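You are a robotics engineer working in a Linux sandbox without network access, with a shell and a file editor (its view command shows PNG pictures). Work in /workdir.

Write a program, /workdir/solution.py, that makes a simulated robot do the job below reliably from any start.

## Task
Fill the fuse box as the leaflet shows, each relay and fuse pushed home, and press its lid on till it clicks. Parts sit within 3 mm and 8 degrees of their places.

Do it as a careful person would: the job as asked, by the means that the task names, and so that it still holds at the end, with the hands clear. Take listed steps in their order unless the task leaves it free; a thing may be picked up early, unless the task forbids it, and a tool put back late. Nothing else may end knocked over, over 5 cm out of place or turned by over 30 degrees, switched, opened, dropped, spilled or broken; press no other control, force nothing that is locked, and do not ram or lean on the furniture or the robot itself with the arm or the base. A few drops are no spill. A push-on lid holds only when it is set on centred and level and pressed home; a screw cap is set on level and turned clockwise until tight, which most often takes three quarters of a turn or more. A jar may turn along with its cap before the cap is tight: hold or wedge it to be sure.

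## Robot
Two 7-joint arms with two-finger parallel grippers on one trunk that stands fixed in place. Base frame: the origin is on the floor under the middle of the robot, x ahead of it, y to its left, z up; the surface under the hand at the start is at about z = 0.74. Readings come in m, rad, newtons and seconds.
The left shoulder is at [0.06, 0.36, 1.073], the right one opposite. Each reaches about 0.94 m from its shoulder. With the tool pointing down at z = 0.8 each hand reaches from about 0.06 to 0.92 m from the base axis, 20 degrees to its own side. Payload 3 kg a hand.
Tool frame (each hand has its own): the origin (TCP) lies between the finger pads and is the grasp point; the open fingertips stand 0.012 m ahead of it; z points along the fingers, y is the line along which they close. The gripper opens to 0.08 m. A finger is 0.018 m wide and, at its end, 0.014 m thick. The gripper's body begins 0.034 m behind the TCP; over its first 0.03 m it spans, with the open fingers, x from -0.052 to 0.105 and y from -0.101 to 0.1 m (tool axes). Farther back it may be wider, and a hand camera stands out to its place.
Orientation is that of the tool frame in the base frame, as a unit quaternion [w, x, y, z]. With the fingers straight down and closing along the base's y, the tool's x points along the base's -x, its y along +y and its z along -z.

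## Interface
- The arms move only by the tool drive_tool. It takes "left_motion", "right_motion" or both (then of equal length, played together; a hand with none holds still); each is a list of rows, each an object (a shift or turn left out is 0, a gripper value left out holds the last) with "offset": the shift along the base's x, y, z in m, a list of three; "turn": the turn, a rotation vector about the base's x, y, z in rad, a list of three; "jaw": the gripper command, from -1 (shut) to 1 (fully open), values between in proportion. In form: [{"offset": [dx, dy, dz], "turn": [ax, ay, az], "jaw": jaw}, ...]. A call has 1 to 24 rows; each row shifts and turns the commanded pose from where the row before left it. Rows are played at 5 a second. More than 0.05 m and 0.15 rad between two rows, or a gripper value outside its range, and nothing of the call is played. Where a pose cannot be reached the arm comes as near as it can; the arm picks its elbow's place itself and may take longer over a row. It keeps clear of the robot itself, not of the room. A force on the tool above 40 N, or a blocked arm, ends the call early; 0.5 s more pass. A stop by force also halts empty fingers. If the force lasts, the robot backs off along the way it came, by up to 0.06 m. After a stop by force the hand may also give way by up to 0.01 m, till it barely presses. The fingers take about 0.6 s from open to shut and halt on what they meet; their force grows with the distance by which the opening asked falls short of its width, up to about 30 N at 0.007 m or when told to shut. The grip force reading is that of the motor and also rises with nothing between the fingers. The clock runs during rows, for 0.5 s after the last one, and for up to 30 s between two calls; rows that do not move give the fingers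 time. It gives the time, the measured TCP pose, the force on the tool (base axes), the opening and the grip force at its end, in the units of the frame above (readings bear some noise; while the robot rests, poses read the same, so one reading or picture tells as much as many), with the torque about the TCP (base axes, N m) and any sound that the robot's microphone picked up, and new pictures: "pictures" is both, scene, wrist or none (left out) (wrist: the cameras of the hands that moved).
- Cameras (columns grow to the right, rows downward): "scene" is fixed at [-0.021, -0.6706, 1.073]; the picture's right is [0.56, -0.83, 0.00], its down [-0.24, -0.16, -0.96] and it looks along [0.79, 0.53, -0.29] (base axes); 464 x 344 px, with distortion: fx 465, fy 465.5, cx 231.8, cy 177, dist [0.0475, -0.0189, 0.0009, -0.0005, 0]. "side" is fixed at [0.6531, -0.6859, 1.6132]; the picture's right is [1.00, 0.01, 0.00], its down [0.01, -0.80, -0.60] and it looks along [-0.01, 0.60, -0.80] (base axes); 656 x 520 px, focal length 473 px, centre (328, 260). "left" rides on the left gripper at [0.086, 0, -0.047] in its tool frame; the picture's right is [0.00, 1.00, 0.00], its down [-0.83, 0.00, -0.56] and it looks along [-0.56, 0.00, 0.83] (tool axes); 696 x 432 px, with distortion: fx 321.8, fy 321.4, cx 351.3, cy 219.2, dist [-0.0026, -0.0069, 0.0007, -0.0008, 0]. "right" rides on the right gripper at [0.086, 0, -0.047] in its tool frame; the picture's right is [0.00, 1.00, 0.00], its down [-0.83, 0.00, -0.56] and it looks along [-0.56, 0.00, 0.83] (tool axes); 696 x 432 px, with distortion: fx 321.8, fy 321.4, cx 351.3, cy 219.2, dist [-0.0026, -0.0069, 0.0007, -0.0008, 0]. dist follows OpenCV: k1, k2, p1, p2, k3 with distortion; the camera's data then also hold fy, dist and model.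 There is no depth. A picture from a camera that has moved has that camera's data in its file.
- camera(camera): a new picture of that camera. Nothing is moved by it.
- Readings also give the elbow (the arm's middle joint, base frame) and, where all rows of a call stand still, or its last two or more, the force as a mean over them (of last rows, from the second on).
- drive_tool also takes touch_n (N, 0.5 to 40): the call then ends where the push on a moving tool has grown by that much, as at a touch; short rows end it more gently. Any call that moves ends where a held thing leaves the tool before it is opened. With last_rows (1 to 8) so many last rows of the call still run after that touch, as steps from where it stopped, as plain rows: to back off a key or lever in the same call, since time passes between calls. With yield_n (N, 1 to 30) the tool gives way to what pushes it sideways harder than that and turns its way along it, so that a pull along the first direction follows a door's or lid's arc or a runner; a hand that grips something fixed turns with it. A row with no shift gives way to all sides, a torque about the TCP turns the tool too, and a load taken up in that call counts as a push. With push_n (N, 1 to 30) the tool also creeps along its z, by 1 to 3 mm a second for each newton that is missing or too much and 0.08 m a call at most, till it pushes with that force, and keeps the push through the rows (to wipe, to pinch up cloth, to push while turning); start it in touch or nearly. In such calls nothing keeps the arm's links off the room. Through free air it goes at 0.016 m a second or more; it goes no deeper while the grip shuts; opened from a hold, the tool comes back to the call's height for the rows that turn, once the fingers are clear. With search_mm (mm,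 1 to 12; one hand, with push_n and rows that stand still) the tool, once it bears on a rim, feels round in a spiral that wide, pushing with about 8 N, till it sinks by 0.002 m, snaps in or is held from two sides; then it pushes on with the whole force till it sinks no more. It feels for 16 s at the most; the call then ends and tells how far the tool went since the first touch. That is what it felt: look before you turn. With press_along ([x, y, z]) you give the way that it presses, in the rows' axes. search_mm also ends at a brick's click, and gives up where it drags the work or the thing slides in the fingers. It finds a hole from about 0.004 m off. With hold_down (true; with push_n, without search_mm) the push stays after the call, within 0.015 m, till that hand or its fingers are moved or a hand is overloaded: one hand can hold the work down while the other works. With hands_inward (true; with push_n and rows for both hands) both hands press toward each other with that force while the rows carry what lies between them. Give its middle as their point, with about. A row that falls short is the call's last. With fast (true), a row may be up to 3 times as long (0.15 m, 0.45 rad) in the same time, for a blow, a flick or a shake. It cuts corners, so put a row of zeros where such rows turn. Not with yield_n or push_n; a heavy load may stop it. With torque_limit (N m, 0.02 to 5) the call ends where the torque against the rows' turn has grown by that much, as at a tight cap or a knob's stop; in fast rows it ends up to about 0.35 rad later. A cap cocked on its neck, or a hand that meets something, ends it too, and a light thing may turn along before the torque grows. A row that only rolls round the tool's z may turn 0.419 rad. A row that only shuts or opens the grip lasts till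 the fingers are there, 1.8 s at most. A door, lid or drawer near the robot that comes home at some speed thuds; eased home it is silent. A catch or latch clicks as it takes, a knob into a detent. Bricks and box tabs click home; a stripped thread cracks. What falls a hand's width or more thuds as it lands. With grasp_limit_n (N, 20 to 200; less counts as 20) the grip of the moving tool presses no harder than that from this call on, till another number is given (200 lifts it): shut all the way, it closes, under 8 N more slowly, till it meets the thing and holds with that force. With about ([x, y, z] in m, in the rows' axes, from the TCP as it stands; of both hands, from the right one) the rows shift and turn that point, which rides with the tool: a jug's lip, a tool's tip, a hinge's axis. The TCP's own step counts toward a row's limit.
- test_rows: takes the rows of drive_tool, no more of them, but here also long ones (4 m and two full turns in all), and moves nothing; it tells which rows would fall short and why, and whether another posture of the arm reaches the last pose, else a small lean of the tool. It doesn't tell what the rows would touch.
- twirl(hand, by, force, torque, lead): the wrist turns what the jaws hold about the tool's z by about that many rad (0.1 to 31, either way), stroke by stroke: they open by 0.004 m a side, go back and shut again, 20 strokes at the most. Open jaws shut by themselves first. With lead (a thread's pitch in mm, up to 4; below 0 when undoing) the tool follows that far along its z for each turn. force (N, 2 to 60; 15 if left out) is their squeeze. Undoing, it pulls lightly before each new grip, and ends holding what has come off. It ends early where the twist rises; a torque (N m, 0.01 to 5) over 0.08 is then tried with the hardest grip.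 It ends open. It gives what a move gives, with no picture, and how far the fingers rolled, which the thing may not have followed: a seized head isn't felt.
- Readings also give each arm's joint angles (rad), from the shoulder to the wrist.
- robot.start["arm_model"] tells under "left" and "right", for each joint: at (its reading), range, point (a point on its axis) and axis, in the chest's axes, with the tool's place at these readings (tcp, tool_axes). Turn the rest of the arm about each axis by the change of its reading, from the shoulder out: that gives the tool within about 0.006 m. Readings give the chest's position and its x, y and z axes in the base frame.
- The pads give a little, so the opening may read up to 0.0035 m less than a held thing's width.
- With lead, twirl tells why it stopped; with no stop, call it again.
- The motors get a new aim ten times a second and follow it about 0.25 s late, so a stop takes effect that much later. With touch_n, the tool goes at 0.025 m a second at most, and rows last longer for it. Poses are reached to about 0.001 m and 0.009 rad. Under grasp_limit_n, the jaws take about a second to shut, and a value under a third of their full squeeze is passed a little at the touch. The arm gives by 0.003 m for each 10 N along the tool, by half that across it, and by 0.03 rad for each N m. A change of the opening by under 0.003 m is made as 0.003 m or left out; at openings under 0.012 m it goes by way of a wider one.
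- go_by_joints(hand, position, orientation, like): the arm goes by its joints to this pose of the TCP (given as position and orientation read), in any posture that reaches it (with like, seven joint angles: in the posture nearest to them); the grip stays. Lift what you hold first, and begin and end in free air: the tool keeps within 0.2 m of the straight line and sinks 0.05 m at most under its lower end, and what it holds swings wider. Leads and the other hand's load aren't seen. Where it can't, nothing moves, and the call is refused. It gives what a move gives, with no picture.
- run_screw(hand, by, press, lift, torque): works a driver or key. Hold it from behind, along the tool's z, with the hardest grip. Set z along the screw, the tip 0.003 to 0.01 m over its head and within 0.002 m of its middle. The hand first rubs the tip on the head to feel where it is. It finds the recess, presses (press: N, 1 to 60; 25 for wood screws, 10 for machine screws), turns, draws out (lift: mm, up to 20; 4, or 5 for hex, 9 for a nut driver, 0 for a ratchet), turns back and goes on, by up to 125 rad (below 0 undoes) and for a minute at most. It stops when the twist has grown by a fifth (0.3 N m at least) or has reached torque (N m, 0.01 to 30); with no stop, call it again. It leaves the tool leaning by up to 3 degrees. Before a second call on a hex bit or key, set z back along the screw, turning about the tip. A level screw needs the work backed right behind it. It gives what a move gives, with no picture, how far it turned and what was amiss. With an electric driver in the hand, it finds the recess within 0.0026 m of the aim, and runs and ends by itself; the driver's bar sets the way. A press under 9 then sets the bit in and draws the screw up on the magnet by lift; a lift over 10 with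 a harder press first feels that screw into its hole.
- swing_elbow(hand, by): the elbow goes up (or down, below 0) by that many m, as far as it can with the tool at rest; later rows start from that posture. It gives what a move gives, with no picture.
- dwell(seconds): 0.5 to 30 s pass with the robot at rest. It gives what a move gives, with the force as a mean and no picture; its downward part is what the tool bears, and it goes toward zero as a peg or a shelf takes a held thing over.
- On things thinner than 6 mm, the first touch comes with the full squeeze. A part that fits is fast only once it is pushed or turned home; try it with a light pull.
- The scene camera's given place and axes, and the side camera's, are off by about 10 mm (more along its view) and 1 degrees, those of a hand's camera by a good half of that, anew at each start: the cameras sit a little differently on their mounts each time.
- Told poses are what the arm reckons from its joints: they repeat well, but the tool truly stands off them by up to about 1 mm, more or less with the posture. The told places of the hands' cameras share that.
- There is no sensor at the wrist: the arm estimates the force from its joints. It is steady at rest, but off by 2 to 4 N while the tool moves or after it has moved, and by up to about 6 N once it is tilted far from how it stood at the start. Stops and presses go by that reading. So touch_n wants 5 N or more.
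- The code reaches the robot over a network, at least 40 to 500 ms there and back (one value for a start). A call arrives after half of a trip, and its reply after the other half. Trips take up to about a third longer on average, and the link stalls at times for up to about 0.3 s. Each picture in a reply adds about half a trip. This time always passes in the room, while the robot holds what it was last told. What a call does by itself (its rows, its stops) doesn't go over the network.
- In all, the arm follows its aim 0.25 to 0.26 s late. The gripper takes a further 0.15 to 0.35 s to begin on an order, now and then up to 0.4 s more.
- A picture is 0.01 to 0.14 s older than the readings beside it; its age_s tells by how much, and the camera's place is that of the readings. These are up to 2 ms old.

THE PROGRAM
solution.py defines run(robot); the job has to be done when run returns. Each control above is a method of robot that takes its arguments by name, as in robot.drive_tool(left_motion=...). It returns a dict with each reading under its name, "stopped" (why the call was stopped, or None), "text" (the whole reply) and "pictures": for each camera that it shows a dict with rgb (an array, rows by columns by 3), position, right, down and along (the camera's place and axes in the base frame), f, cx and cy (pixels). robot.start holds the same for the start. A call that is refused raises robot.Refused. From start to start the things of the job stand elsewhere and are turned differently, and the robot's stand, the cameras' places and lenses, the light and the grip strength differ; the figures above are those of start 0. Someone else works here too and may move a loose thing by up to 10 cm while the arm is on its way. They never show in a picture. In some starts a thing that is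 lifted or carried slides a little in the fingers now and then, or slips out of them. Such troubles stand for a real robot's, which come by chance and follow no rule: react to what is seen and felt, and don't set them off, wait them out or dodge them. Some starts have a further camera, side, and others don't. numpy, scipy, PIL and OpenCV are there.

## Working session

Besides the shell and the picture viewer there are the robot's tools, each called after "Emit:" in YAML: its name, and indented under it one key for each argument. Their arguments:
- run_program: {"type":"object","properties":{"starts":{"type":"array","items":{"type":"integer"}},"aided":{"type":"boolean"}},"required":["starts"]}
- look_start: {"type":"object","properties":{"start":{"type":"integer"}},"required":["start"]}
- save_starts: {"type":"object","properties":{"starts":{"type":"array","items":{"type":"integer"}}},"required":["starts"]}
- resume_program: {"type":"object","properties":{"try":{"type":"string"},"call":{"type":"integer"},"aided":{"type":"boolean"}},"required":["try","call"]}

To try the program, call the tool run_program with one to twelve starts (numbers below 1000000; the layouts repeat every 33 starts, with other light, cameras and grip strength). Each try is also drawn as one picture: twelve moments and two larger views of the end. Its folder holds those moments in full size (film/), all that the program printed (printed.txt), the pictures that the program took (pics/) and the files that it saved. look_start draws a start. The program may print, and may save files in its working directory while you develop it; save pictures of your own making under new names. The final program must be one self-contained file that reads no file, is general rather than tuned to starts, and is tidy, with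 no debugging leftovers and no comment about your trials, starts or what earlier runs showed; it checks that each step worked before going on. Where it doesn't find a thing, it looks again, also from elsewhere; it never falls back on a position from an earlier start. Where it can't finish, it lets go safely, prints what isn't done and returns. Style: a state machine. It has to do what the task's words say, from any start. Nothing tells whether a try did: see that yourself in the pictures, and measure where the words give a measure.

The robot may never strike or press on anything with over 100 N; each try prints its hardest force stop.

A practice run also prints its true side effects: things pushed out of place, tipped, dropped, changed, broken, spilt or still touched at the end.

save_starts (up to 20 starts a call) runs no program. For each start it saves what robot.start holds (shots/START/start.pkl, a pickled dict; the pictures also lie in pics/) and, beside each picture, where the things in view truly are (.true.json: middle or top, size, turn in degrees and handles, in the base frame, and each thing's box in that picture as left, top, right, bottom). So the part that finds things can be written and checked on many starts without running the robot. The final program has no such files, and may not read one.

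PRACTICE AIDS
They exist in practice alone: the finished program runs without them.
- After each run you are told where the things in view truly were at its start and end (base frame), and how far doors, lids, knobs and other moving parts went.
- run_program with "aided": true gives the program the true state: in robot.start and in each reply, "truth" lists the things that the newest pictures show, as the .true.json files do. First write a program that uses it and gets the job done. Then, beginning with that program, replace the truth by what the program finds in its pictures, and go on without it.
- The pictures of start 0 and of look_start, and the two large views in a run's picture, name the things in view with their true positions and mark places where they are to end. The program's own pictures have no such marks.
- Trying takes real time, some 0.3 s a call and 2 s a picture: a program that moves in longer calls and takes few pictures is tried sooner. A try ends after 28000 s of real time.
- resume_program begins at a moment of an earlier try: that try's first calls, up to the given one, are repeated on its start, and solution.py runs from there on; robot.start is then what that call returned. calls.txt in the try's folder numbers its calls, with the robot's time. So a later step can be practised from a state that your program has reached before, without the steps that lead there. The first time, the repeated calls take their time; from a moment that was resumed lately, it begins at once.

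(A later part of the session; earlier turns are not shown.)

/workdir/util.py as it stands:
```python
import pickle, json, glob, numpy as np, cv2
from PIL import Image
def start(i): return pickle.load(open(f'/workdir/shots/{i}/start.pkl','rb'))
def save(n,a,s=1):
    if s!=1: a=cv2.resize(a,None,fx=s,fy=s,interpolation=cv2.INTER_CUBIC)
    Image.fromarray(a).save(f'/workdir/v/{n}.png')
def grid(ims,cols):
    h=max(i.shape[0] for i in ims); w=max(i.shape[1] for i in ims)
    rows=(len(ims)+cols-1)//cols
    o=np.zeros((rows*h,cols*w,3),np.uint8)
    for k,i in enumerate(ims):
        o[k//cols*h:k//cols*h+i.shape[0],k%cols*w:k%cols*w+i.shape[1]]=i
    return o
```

View /workdir/v/s0.png

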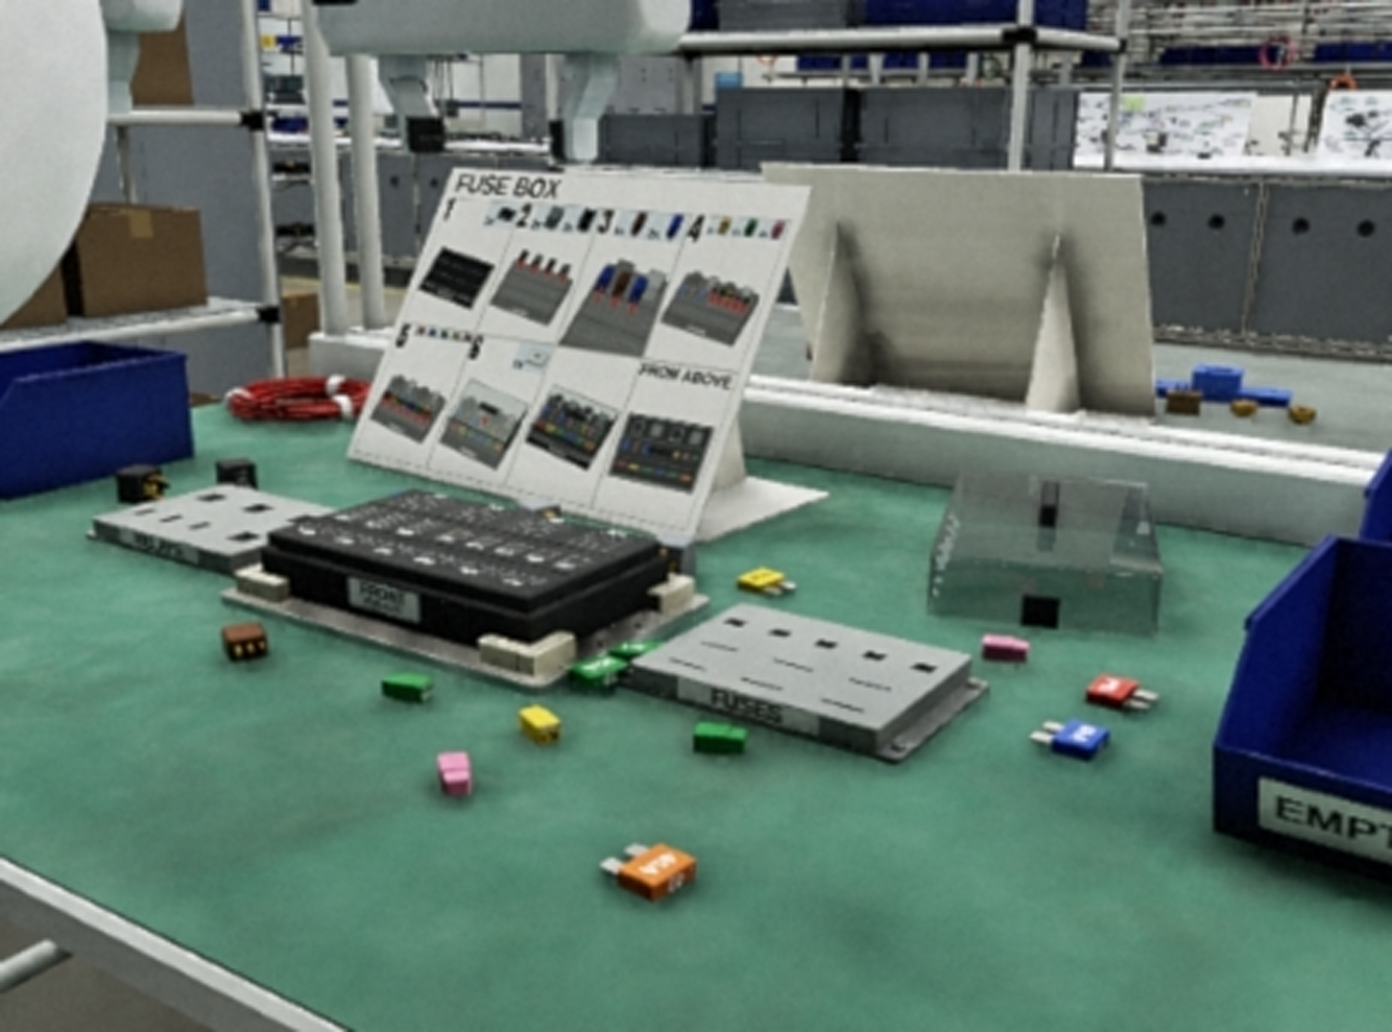

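View /workdir/v/r0.png

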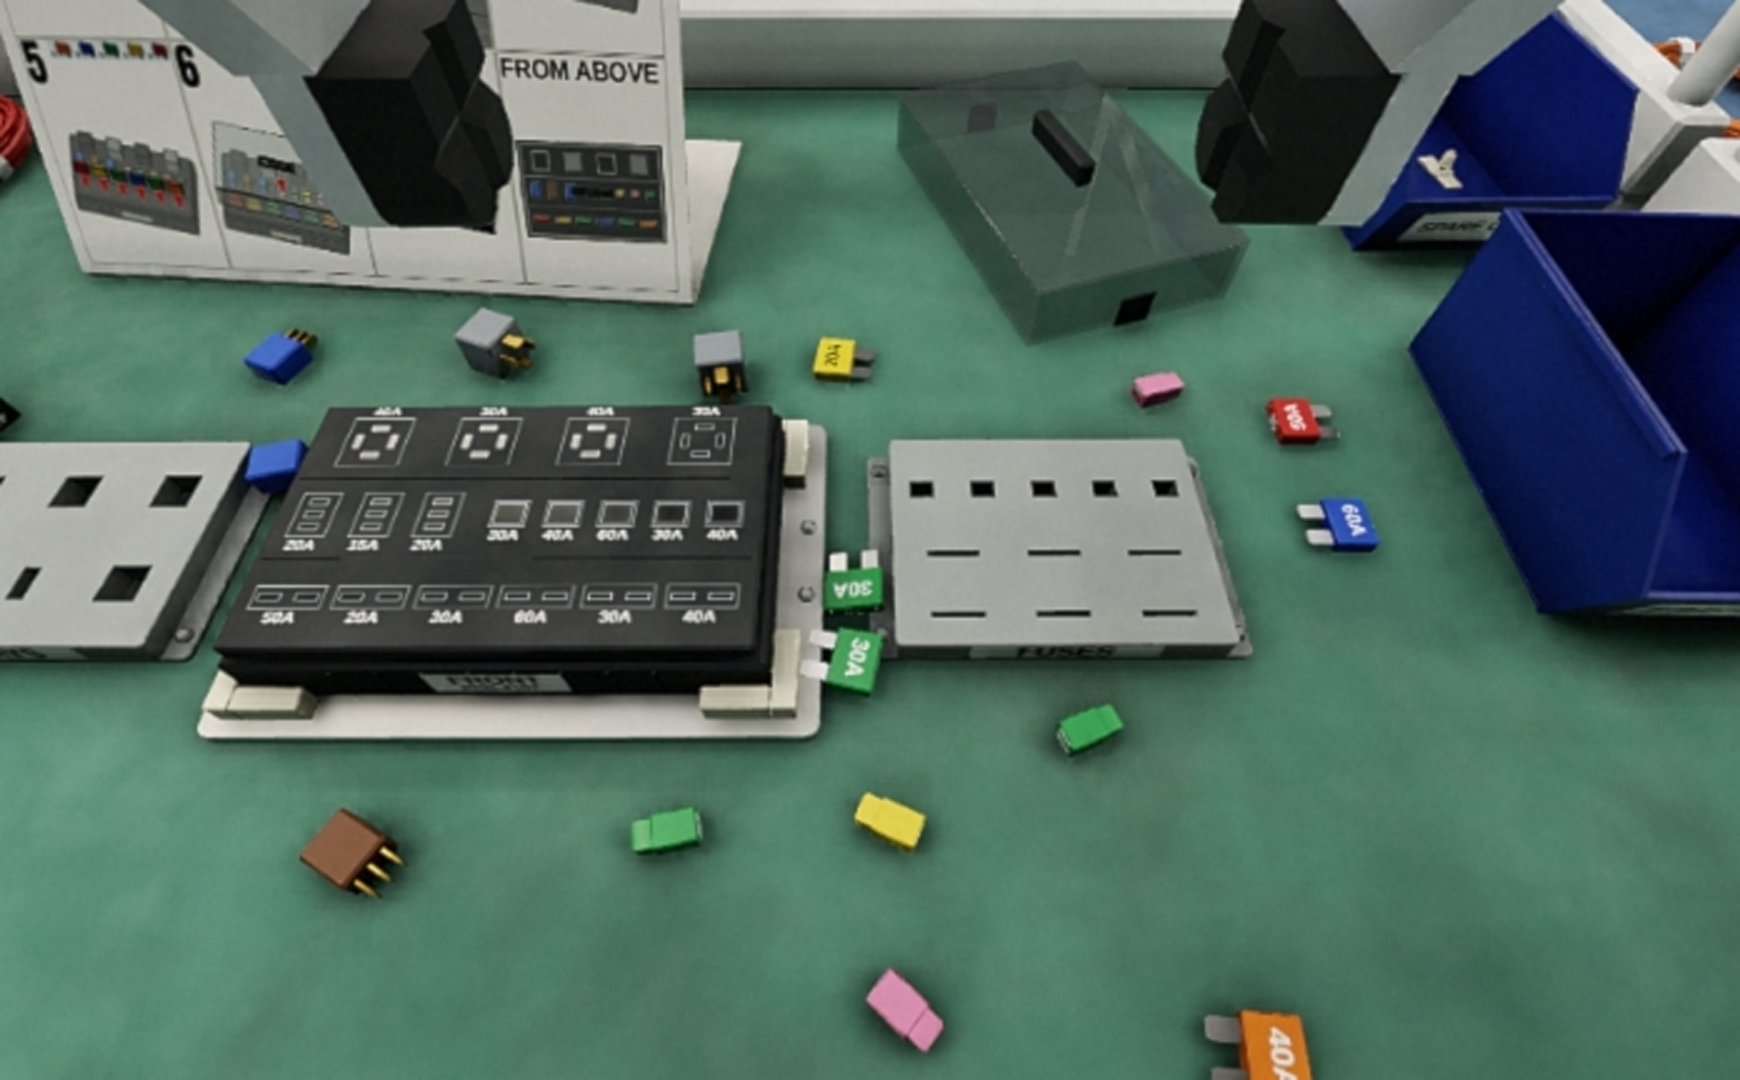

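View /workdir/v/g0.png

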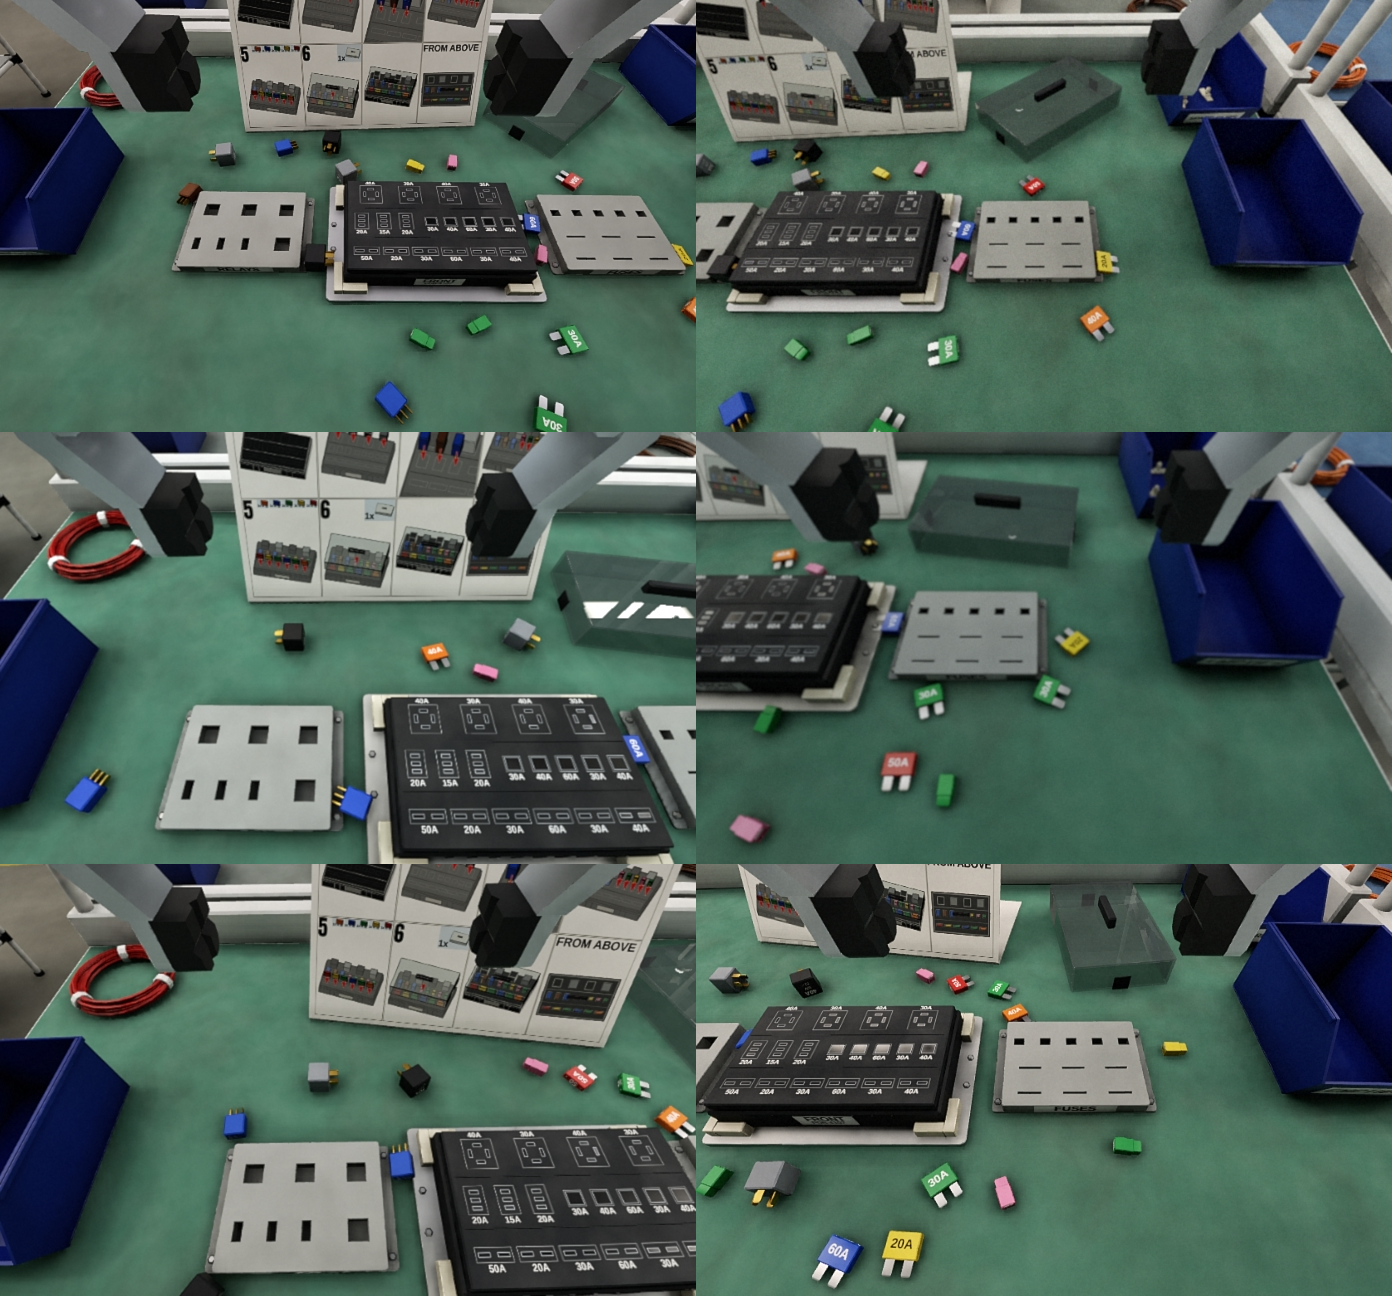

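```bash
cd /workdir; cat > tr.py <<'E'
from util import *
def truth(i):
    o={}
    for f in glob.glob(f'/workdir/shots/{i}/pics/*.true.json'):
        for t in json.load(open(f))['things']:
            o[(t['name'],tuple(t['centre']))]=t
    return list(o.values())
if __name__=='__main__':
    import collections
    for i in range(33):
        T=truth(i)
        print(i,len(T),dict(collections.Counter(t['name'] for t in T)),[ (t['name'][:4],t['tilt'],t['foot_top_z']) for t in T if t.get('tilt',0)<88 or t['foot_top_z'][0]>0.7415])
    keys=set()
    for i in range(33):
        for t in truth(i): keys|=set(t)
    print(keys)
    import collections
    c=collections.Counter((t['name'],round(t['foot_top_z'][1]-t['foot_top_z'][0],3)) for i in range(33) for t in truth(i))
    print(sorted(c.items()))
E
python3 tr.py; python3 -c "
from util import *
for k in range(3):
    save(f'sd{k}',grid([start(i)['pictures']['side']['rgb'][60:,130:600] for i in range(k*12,min(33,k*12+12))],4))
"
```

```text
0 16 {'square relay': 4, 'narrow relay': 3, 'cartridge fuse': 5, 'maxi fuse': 4} [('narr', 89, [0.743, 0.76])]
1 16 {'square relay': 4, 'narrow relay': 3, 'cartridge fuse': 5, 'maxi fuse': 4} [('squa', 89, [0.743, 0.772]), ('maxi', 70, [0.736, 0.756]), ('maxi', 90, [0.744, 0.753])]
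2 16 {'square relay': 4, 'narrow relay': 3, 'cartridge fuse': 5, 'maxi fuse': 4} [('narr', 82, [0.742, 0.764]), ('maxi', 86, [0.739, 0.753]), ('maxi', 90, [0.744, 0.753])]
3 16 {'square relay': 4, 'narrow relay': 3, 'cartridge fuse': 5, 'maxi fuse': 4} [('squa', 79, [0.738, 0.772])]
4 16 {'square relay': 4, 'narrow relay': 3, 'cartridge fuse': 5, 'maxi fuse': 4} []
5 16 {'square relay': 4, 'narrow relay': 3, 'cartridge fuse': 5, 'maxi fuse': 4} []
6 16 {'square relay': 4, 'narrow relay': 3, 'cartridge fuse': 5, 'maxi fuse': 4} []
7 16 {'square relay': 4, 'narrow relay': 3, 'cartridge fuse': 5, 'maxi fuse': 4} [('maxi', 90, [0.744, 0.753])]
8 16 {'square relay': 4, 'narrow relay': 3, 'cartridge fuse': 5, 'maxi fuse': 4} []
9 16 {'square relay': 4, 'narrow relay': 3, 'cartridge fuse': 5, 'maxi fuse': 4} [('maxi', 90, [0.744, 0.753])]
10 16 {'square relay': 4, 'narrow relay': 3, 'cartridge fuse': 5, 'maxi fuse': 4} [('narr', 87, [0.74, 0.761])]
11 16 {'square relay': 4, 'narrow relay': 3, 'cartridge fuse': 5, 'maxi fuse': 4} []
12 16 {'square relay': 4, 'narrow relay': 3, 'cartridge fuse': 5, 'maxi fuse': 4} [('cart', 90, [0.744, 0.756]), ('maxi', 87, [0.739, 0.756])]
13 16 {'square relay': 4, 'narrow relay': 3, 'cartridge fuse': 5, 'maxi fuse': 4} [('maxi', 90, [0.744, 0.753])]
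14 16 {'square relay': 4, 'narrow relay': 3, 'cartridge fuse': 5, 'maxi fuse': 4} []
15 16 {'square relay': 4, 'narrow relay': 3, 'cartridge fuse': 5, 'maxi fuse': 4} [('squa', 90, [0.744, 0.776])]
16 16 {'square relay': 4, 'narrow relay': 3, 'cartridge fuse': 5, 'maxi fuse': 4} [('narr', 89, [0.743, 0.76]), ('maxi', 86, [0.739, 0.755])]
17 16 {'square relay': 4, 'narrow relay': 3, 'cartridge fuse': 5, 'maxi fuse': 4} [('cart', 64, [0.738, 0.761])]
18 16 {'square relay': 4, 'narrow relay': 3, 'cartridge fuse': 5, 'maxi fuse': 4} [('narr', 97, [0.744, 0.766])]
19 16 {'square relay': 4, 'narrow relay': 3, 'cartridge fuse': 5, 'maxi fuse': 4} []
20 16 {'square relay': 4, 'narrow relay': 3, 'cartridge fuse': 5, 'maxi fuse': 4} [('squa', 99, [0.742, 0.781]), ('maxi', 90, [0.744, 0.753])]
21 16 {'square relay': 4, 'narrow relay': 3, 'cartridge fuse': 5, 'maxi fuse': 4} [('narr', 89, [0.743, 0.76])]
22 16 {'square relay': 4, 'narrow relay': 3, 'cartridge fuse': 5, 'maxi fuse': 4} []
23 16 {'square relay': 4, 'narrow relay': 3, 'cartridge fuse': 5, 'maxi fuse': 4} [('squa', 77, [0.738, 0.773])]
24 16 {'square relay': 4, 'narrow relay': 3, 'cartridge fuse': 5, 'maxi fuse': 4} []
25 16 {'square relay': 4, 'narrow relay': 3, 'cartridge fuse': 5, 'maxi fuse': 4} []
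26 16 {'square relay': 4, 'narrow relay': 3, 'cartridge fuse': 5, 'maxi fuse': 4} []
27 16 {'square relay': 4, 'narrow relay': 3, 'cartridge fuse': 5, 'maxi fuse': 4} []
28 16 {'square relay': 4, 'narrow relay': 3, 'cartridge fuse': 5, 'maxi fuse': 4} [('squa', 88, [0.747, 0.776])]
29 16 {'square relay': 4, 'narrow relay': 3, 'cartridge fuse': 5, 'maxi fuse': 4} []
30 16 {'square relay': 4, 'narrow relay': 3, 'cartridge fuse': 5, 'maxi fuse': 4} [('maxi', 77, [0.74, 0.758])]
31 16 {'square relay': 4, 'narrow relay': 3, 'cartridge fuse': 5, 'maxi fuse': 4} [('narr', 75, [0.739, 0.767])]
32 16 {'square relay': 4, 'narrow relay': 3, 'cartridge fuse': 5, 'maxi fuse': 4} []
{'name', 'yaw', 'foot_top_z', 'size', 'tilt', 'centre', 'box'}
[(('cartridge fuse', 0.012), 146), (('cartridge fuse', 0.014), 12), (('cartridge fuse', 0.015), 2), (('cartridge fuse', 0.016), 2), (('cartridge fuse', 0.02), 1), (('cartridge fuse', 0.023), 1), (('cartridge fuse', 0.024), 1), (('maxi fuse', 0.009), 115), (('maxi fuse', 0.013), 1), (('maxi fuse', 0.014), 3), (('maxi fuse', 0.015), 7), (('maxi fuse', 0.016), 2), (('maxi fuse', 0.017), 1), (('maxi fuse', 0.018), 1), (('maxi fuse', 0.019), 1), (('maxi fuse', 0.02), 1), (('narrow relay', 0.015), 84), (('narrow relay', 0.017), 3), (('narrow relay', 0.02), 4), (('narrow relay', 0.021), 1), (('narrow relay', 0.022), 2), (('narrow relay', 0.023), 2), (('narrow relay', 0.025), 2), (('narrow relay', 0.028), 1), (('square relay', 0.028), 121), (('square relay', 0.029), 2), (('square relay', 0.032), 1), (('square relay', 0.033), 1), (('square relay', 0.034), 2), (('square relay', 0.035), 3), (('square relay', 0.036), 1), (('square relay', 0.039), 1)]
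```

View /workdir/v/sd0.png

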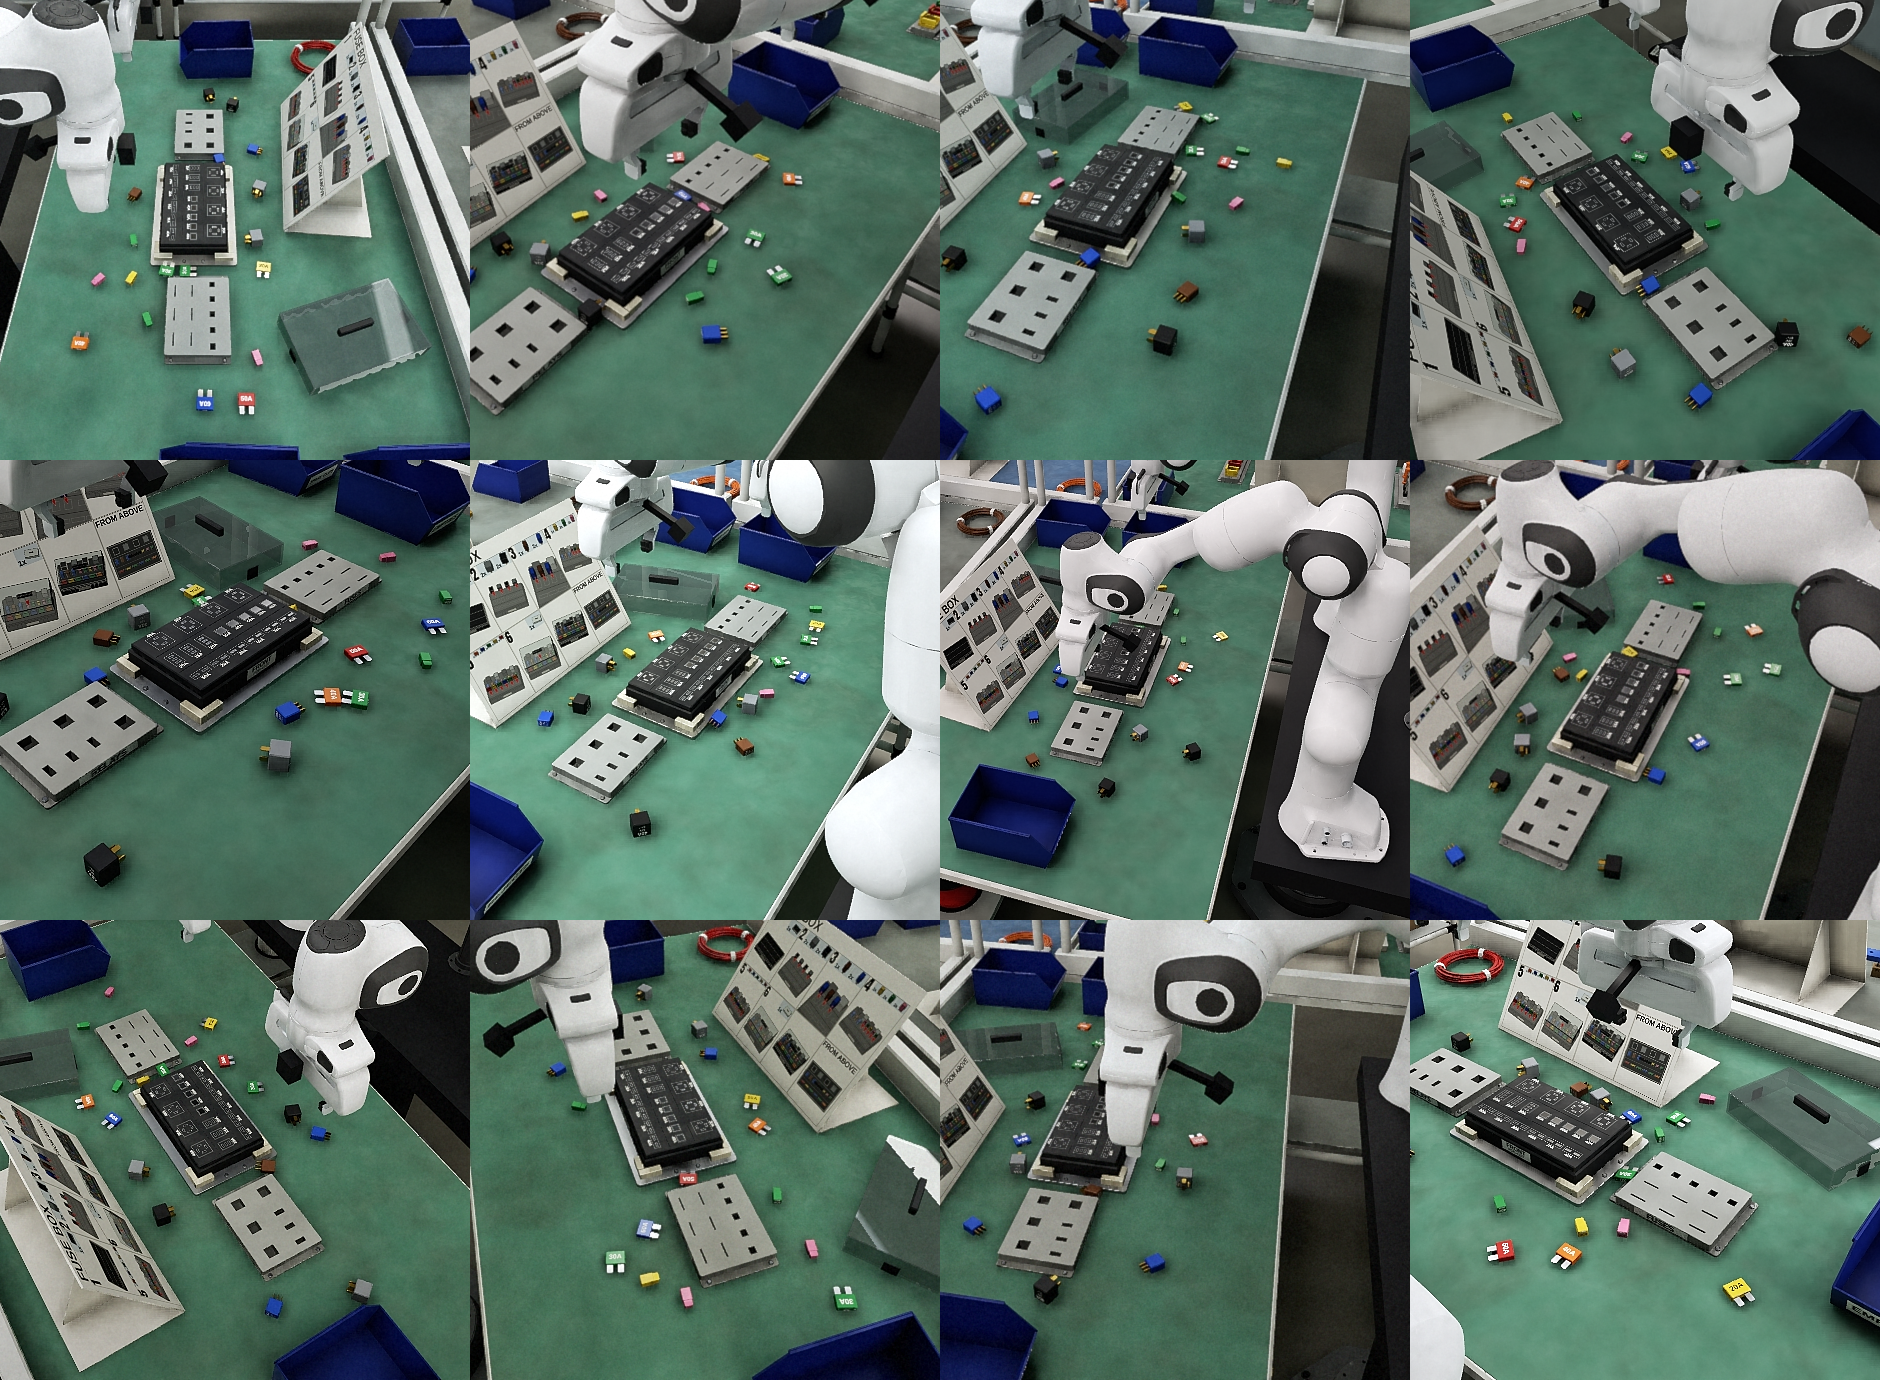

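```bash
cd /workdir; cat > xlib.py <<'E'
import numpy as np, pickle, time
from scipy.spatial.transform import Rotation as Rot
def qmat(q): return Rot.from_quat([q[1],q[2],q[3],q[0]]).as_matrix()
def rot(ax,a): return Rot.from_rotvec(np.array(ax,float)*a).as_matrix()
DOWN=np.diag([-1.,1,-1])
def down(yaw=0,pitch=0): return rot([0,0,1],np.radians(yaw))@rot([0,1,0],-np.radians(pitch))@DOWN
class X:
    def __init__(s,robot):
        s.r=robot; s.last=robot.start; s.shots=[]
    def pose(s,h): return np.array(s.last[h+'_position']),qmat(s.last[h+'_orientation'])
    def rows(s,h,p,R,n=None,jaw=None):
        p0,R0=s.pose(h)
        d=np.array(p)-p0; w=Rot.from_matrix(R@R0.T).as_rotvec()
        n=n or max(1,int(np.ceil(max(np.linalg.norm(d)/.04,np.linalg.norm(w)/.13))))
        rows=[{'offset':(d/n).tolist(),'turn':(w/n).tolist()} for _ in range(n)]
        if jaw is not None: rows[0]['jaw']=jaw
        return rows
    def go(s,h,p,R,jaw=None,n=None,**k):
        rows=s.rows(h,p,R,n,jaw)
        for i in range(0,len(rows),24):
            s.last=s.r.drive_tool(**{h+'_motion':rows[i:i+24]},**k)
        p1,R1=s.pose(h)
        print('go',h,np.round(p,4),'err',np.round((p1-p)*1e3,1),round(np.degrees(Rot.from_matrix(R1@R.T).magnitude()),2),s.last['stopped'],'t',s.last['clock'],s.last[h+'_force'],s.last[h+'_joint angles'])
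        return s.last
    def jaw(s,h,w,n=4,**k):
        s.last=s.r.drive_tool(**{h+'_motion':[{'jaw':w/.04-1}]+[{}]*n},**k)
        print('jaw',h,w,s.last[h+'_gripper_width'],s.last[h+'_grasp_force'],s.last['stopped'])
    def shot(s,c,tag=''):
        r=s.r.camera(camera=c)
        d=dict(r['pictures'][c]); d['cam']=c; d['tag']=tag
        d['read']={k:v for k,v in s.last.items() if k not in('pictures','text')}
        d['keys']=list(r)
        s.shots.append(d); pickle.dump(s.shots,open('shots.pkl','wb'))
        return d
E
cat xlib.py > solution.py; cat >> solution.py <<'E'
def run(robot):
    x=X(robot); t=time.time()
    x.go('right',[0.45,-0.45,1.05],down())
    print(x.last['text'])
    for y in (0.19,0.0):
        for z in (0.97,1.08):
            x.go('left',[0.79,y,z],down(0,28)); x.shot('left','leaf')
    x.go('left',[0.76,0.1,1.05],down(0,25)); x.shot('left','leaf')
    x.go('left',[0.45,0.45,1.05],down())
    print(time.time()-t)
    x.go('right',[0.66,-0.05,0.88],down(0,0)); x.shot('right','box')
    x.go('right',[0.70,-0.05,0.89],down(0,-15)); x.shot('right','box')
    x.go('right',[0.66,0.0,0.83],down(0,0)); x.shot('right','box')
    x.go('right',[0.66,-0.1,0.83],down(0,0)); x.shot('right','box')
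    x.go('right',[0.66,-0.3,0.85],down(0,0)); x.shot('right','tray')
    x.go('right',[0.78,-0.35,0.88],down(0,0)); x.shot('right','lid')
    print(time.time()-t)
    r=robot.camera(camera='scene'); print(r.keys(), r['text'])
    print(robot.test_rows(right_motion=[{'offset':[0.5,0,0]}]))
E
```

```text
(no output)
```

Emit:
run_program:
  starts: [0]

```text
start 0: the program ran to its end; ended at 34 s after 26 calls; force stops 0; side effects: none; picture: runs/003_start0/film.png
truly, at the start (base frame, m): square relay middle [0.673, 0.345, 0.754], turned -75.0 degrees; square relay middle [0.764, -0.128, 0.754], turned -171.0 degrees; square relay middle [0.738, 0.312, 0.754], turned 67.0 degrees; square relay middle [0.785, 0.008, 0.754], turned -113.0 degrees; narrow relay middle [0.786, 0.143, 0.748], turned -112.0 degrees; narrow relay middle [0.492, -0.003, 0.748], turned 152.0 degrees; narrow relay middle [0.696, 0.102, 0.752], turned -165.0 degrees; cartridge fuse middle [0.438, -0.225, 0.746], turned -131.0 degrees; cartridge fuse middle [0.503, -0.127, 0.746], turned 102.0 degrees; cartridge fuse middle [0.507, -0.22, 0.746], turned 65.0 degrees; cartridge fuse middle [0.755, -0.386, 0.746], turned -73.0 degrees; cartridge fuse middle [0.547, -0.311, 0.746], turned -68.0 degrees; maxi fuse middle [0.731, -0.467, 0.744], turned -91.0 degrees; maxi fuse middle [0.781, -0.201, 0.744], turned -99.0 degrees; maxi fuse middle [0.624, -0.206, 0.747], turned 90.0 degrees; maxi fuse middle [0.658, -0.46, 0.744], turned 88.0 degrees
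truly, at the end (base frame, m): square relay middle [0.673, 0.345, 0.754], turned -75.0 degrees; square relay middle [0.764, -0.128, 0.754], turned -171.0 degrees; square relay middle [0.738, 0.312, 0.754], turned 67.0 degrees; square relay middle [0.785, 0.008, 0.754], turned -113.0 degrees; narrow relay middle [0.786, 0.143, 0.748], turned -112.0 degrees; narrow relay middle [0.492, -0.003, 0.748], turned 152.0 degrees; narrow relay middle [0.696, 0.102, 0.752], turned -165.0 degrees; cartridge fuse middle [0.438, -0.225, 0.746], turned -131.0 degrees; cartridge fuse middle [0.503, -0.127, 0.746], turned 102.0 degrees; cartridge fuse middle [0.507, -0.22, 0.746], turned 65.0 degrees; cartridge fuse middle [0.755, -0.386, 0.746], turned -73.0 degrees; cartridge fuse middle [0.547, -0.311, 0.746], turned -68.0 degrees; maxi fuse middle [0.731, -0.467, 0.744], turned -91.0 degrees; maxi fuse middle [0.781, -0.201, 0.744], turned -99.0 degrees; maxi fuse middle [0.624, -0.206, 0.747], turned 90.0 degrees; maxi fuse middle [0.658, -0.46, 0.744], turned 88.0 degrees
7, -0.4501, 1.0493]
right_orientation: [0.0, 0.001, 1.0, 0.002]
right_force: [-0.6, 0.7, 0.9]
right_torque: [-0.08, 0.12, -0.09]
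right_gripper_width: 0.08
right_grasp_force: 0.0
right_joint angles: [-0.023, -0.435, -0.197, 2.567, -0.094, 1.002, -0.15]
right_elbow: [0.0002, -0.375, 1.3939]
right joints allow a turn about the tool's z of: [3.142, -4.189]
chest position: [0.0001, -0.0, 1.0729]
chest axes: [[1.0, -0.0001, 0.0], [0.0001, 1.0, -0.0001], [0.0, 0.0001, 1.0]]
go left [0.79 0.19 0.97] err [-0.3 -0.3  0.4] 0.35 None t 4.6 [-2.0, -1.9, 0.2] [0.269, 0.538, -0.044, 1.738, -0.232, 0.403, 0.428]
go left [0.79 0.19 1.08] err [ 0.3  0.9 -0.7] 0.17 None t 6.7 [-0.7, -1.8, 0.5] [0.248, 0.401, -0.01, 1.662, -0.185, 0.609, 0.367]
go left [0.79 0.   0.97] err [ 0.3 -0.1  0.6] 0.21 None t 9.4 [-0.5, -0.9, 1.5] [0.527, 0.756, -0.061, 1.351, -0.318, 0.621, 0.712]
go left [0.79 0.   1.08] err [ 0.1  0.  -0.6] 0.23 None t 11.4 [-0.1, -1.1, 0.3] [0.517, 0.653, -0.033, 1.244, -0.276, 0.826, 0.639]
go left [0.76 0.1  1.05] err [-0.6 -1.1  0.4] 0.41 None t 13.5 [-0.4, -2.0, 1.6] [0.403, 0.442, -0.03, 1.646, -0.241, 0.656, 0.532]
go left [0.45 0.45 1.05] err [0.3 1.3 0.4] 0.26 None t 17.4 [1.0, -1.8, 0.0] [0.044, -0.442, -0.262, 2.566, -0.131, 1.007, -0.12]
12.263757228851318
go right [ 0.66 -0.05  0.88] err [0.8 0.8 1.3] 0.23 None t 20.9 [-3.1, 1.1, 1.5] [0.377, 0.614, 0.115, 1.696, -0.089, 0.838, 0.527]
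go right [ 0.7  -0.05  0.89] err [ 0.  -0.2  0.2] 0.17 None t 23.0 [-1.6, 2.4, 0.2] [0.328, 0.876, 0.147, 1.176, -0.002, 1.332, 0.438]
go right [0.66 0.   0.83] err [-0.1 -0.  -0.5] 0.2 None t 25.2 [-2.6, 0.3, 2.6] [0.452, 0.766, 0.105, 1.576, -0.098, 0.805, 0.597]
go right [ 0.66 -0.1   0.83] err [ 0.   0.5 -0.3] 0.34 None t 27.3 [-1.5, 0.3, 2.4] [0.326, 0.642, 0.089, 1.799, -0.089, 0.702, 0.466]
go right [ 0.66 -0.3   0.85] err [-0.1 -0.7 -0.1] 0.49 None t 29.9 [-1.8, 1.0, 2.2] [0.042, 0.48, 0.056, 2.021, -0.035, 0.641, 0.115]
go right [ 0.78 -0.35  0.88] err [-0.4  0.3  0.6] 0.43 None t 32.2 [-1.8, -0.8, 0.9] [-0.01, 0.744, 0.033, 1.466, -0.033, 0.935, 0.037]
23.37391757965088
dict_keys(['stopped', 'text', 'taken', 'pictures']) taken
{'stopped': None, 'text': 'right hand would fall short: row 1 (row 1: the arm is stretched; short by 0.413 m and 0.0 rad; no clear posture reaches the last pose from here)', 'right hand would fall short': 'row 1 (row 1: the arm is stretched; short by 0.413 m and 0.0 rad; no clear posture reaches the last pose from here)', 'pictures': {}}
```

```bash
cd /workdir; ls -R runs/003_start0 | head -60; cat runs/003_start0/calls.txt | head -8; head -30 runs/003_start0/printed.txt; python3 -c "
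from util import *
S=pickle.load(open('runs/003_start0/shots.pkl','rb'))
save('a',grid([s['rgb'][::-1,::-1] for s in S[:4]],2),1.4)
save('b',grid([s['rgb'][::-1,::-1] for s in S[5:]],2),1.4)
"
```

```text
runs/003_start0:
calls.txt
film
film.png
pics
printed.txt
shots.pkl
solution.py

runs/003_start0/film:
00_0s.png
01_5s.png
02_5s.png
03_11s.png
04_17s.png
05_17s.png
06_23s.png
07_23s.png
08_30s.png
09_33s.png
10_33s.png
11_34s.png

runs/003_start0/pics:
000_left.json
000_left.png
000_right.json
000_right.png
000_scene.json
000_scene.png
000_side.json
000_side.png
003_left.json
003_left.png
006_left.json
006_left.png
008_left.json
008_left.png
011_left.json
011_left.png
013_left.json
013_left.png
017_right.json
017_right.png
020_right.json
020_right.png
022_right.json
022_right.png
024_right.json
024_right.png
027_right.json
027_right.png
029_right.json
029_right.png
030_scene.json
030_scene.png
1 2.1 s drive_tool
2 4.6 s drive_tool
3 5.0 s camera
4 6.7 s drive_tool
5 7.1 s camera
6 9.4 s drive_tool
7 9.8 s camera
8 11.4 s drive_tool
go right [ 0.45 -0.45  1.05] err [-0.3 -0.1 -0.7] 0.26 None t 2.1 [-0.6, 0.7, 0.9] [-0.023, -0.435, -0.197, 2.567, -0.094, 1.002, -0.15]
clock: 2.1
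left_position: [0.5068, 0.1407, 1.0677]
left_orientation: [0.0, 0.001, 1.0, 0.0]
left_force: [0.1, 0.2, -0.1]
left_torque: [-0.04, 0.0, 0.02]
left_gripper_width: 0.08
left_grasp_force: 0.0
left_joint angles: [0.367, -0.143, 0.087, 2.243, 0.014, 1.042, 0.443]
left_elbow: [0.091, 0.34, 1.397]
right_position: [0.4497, -0.4501, 1.0493]
right_orientation: [0.0, 0.001, 1.0, 0.002]
right_force: [-0.6, 0.7, 0.9]
right_torque: [-0.08, 0.12, -0.09]
right_gripper_width: 0.08
right_grasp_force: 0.0
right_joint angles: [-0.023, -0.435, -0.197, 2.567, -0.094, 1.002, -0.15]
right_elbow: [0.0002, -0.375, 1.3939]
right joints allow a turn about the tool's z of: [3.142, -4.189]
chest position: [0.0001, -0.0, 1.0729]
chest axes: [[1.0, -0.0001, 0.0], [0.0001, 1.0, -0.0001], [0.0, 0.0001, 1.0]]
go left [0.79 0.19 0.97] err [-0.3 -0.3  0.4] 0.35 None t 4.6 [-2.0, -1.9, 0.2] [0.269, 0.538, -0.044, 1.738, -0.232, 0.403, 0.428]
go left [0.79 0.19 1.08] err [ 0.3  0.9 -0.7] 0.17 None t 6.7 [-0.7, -1.8, 0.5] [0.248, 0.401, -0.01, 1.662, -0.185, 0.609, 0.367]
go left [0.79 0.   0.97] err [ 0.3 -0.1  0.6] 0.21 None t 9.4 [-0.5, -0.9, 1.5] [0.527, 0.756, -0.061, 1.351, -0.318, 0.621, 0.712]
go left [0.79 0.   1.08] err [ 0.1  0.  -0.6] 0.23 None t 11.4 [-0.1, -1.1, 0.3] [0.517, 0.653, -0.033, 1.244, -0.276, 0.826, 0.639]
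go left [0.76 0.1  1.05] err [-0.6 -1.1  0.4] 0.41 None t 13.5 [-0.4, -2.0, 1.6] [0.403, 0.442, -0.03, 1.646, -0.241, 0.656, 0.532]
go left [0.45 0.45 1.05] err [0.3 1.3 0.4] 0.26 None t 17.4 [1.0, -1.8, 0.0] [0.044, -0.442, -0.262, 2.566, -0.131, 1.007, -0.12]
12.263757228851318
go right [ 0.66 -0.05  0.88] err [0.8 0.8 1.3] 0.23 None t 20.9 [-3.1, 1.1, 1.5] [0.377, 0.614, 0.115, 1.696, -0.089, 0.838, 0.527]
go right [ 0.7  -0.05  0.89] err [ 0.  -0.2  0.2] 0.17 None t 23.0 [-1.6, 2.4, 0.2] [0.328, 0.876, 0.147, 1.176, -0.002, 1.332, 0.438]
```

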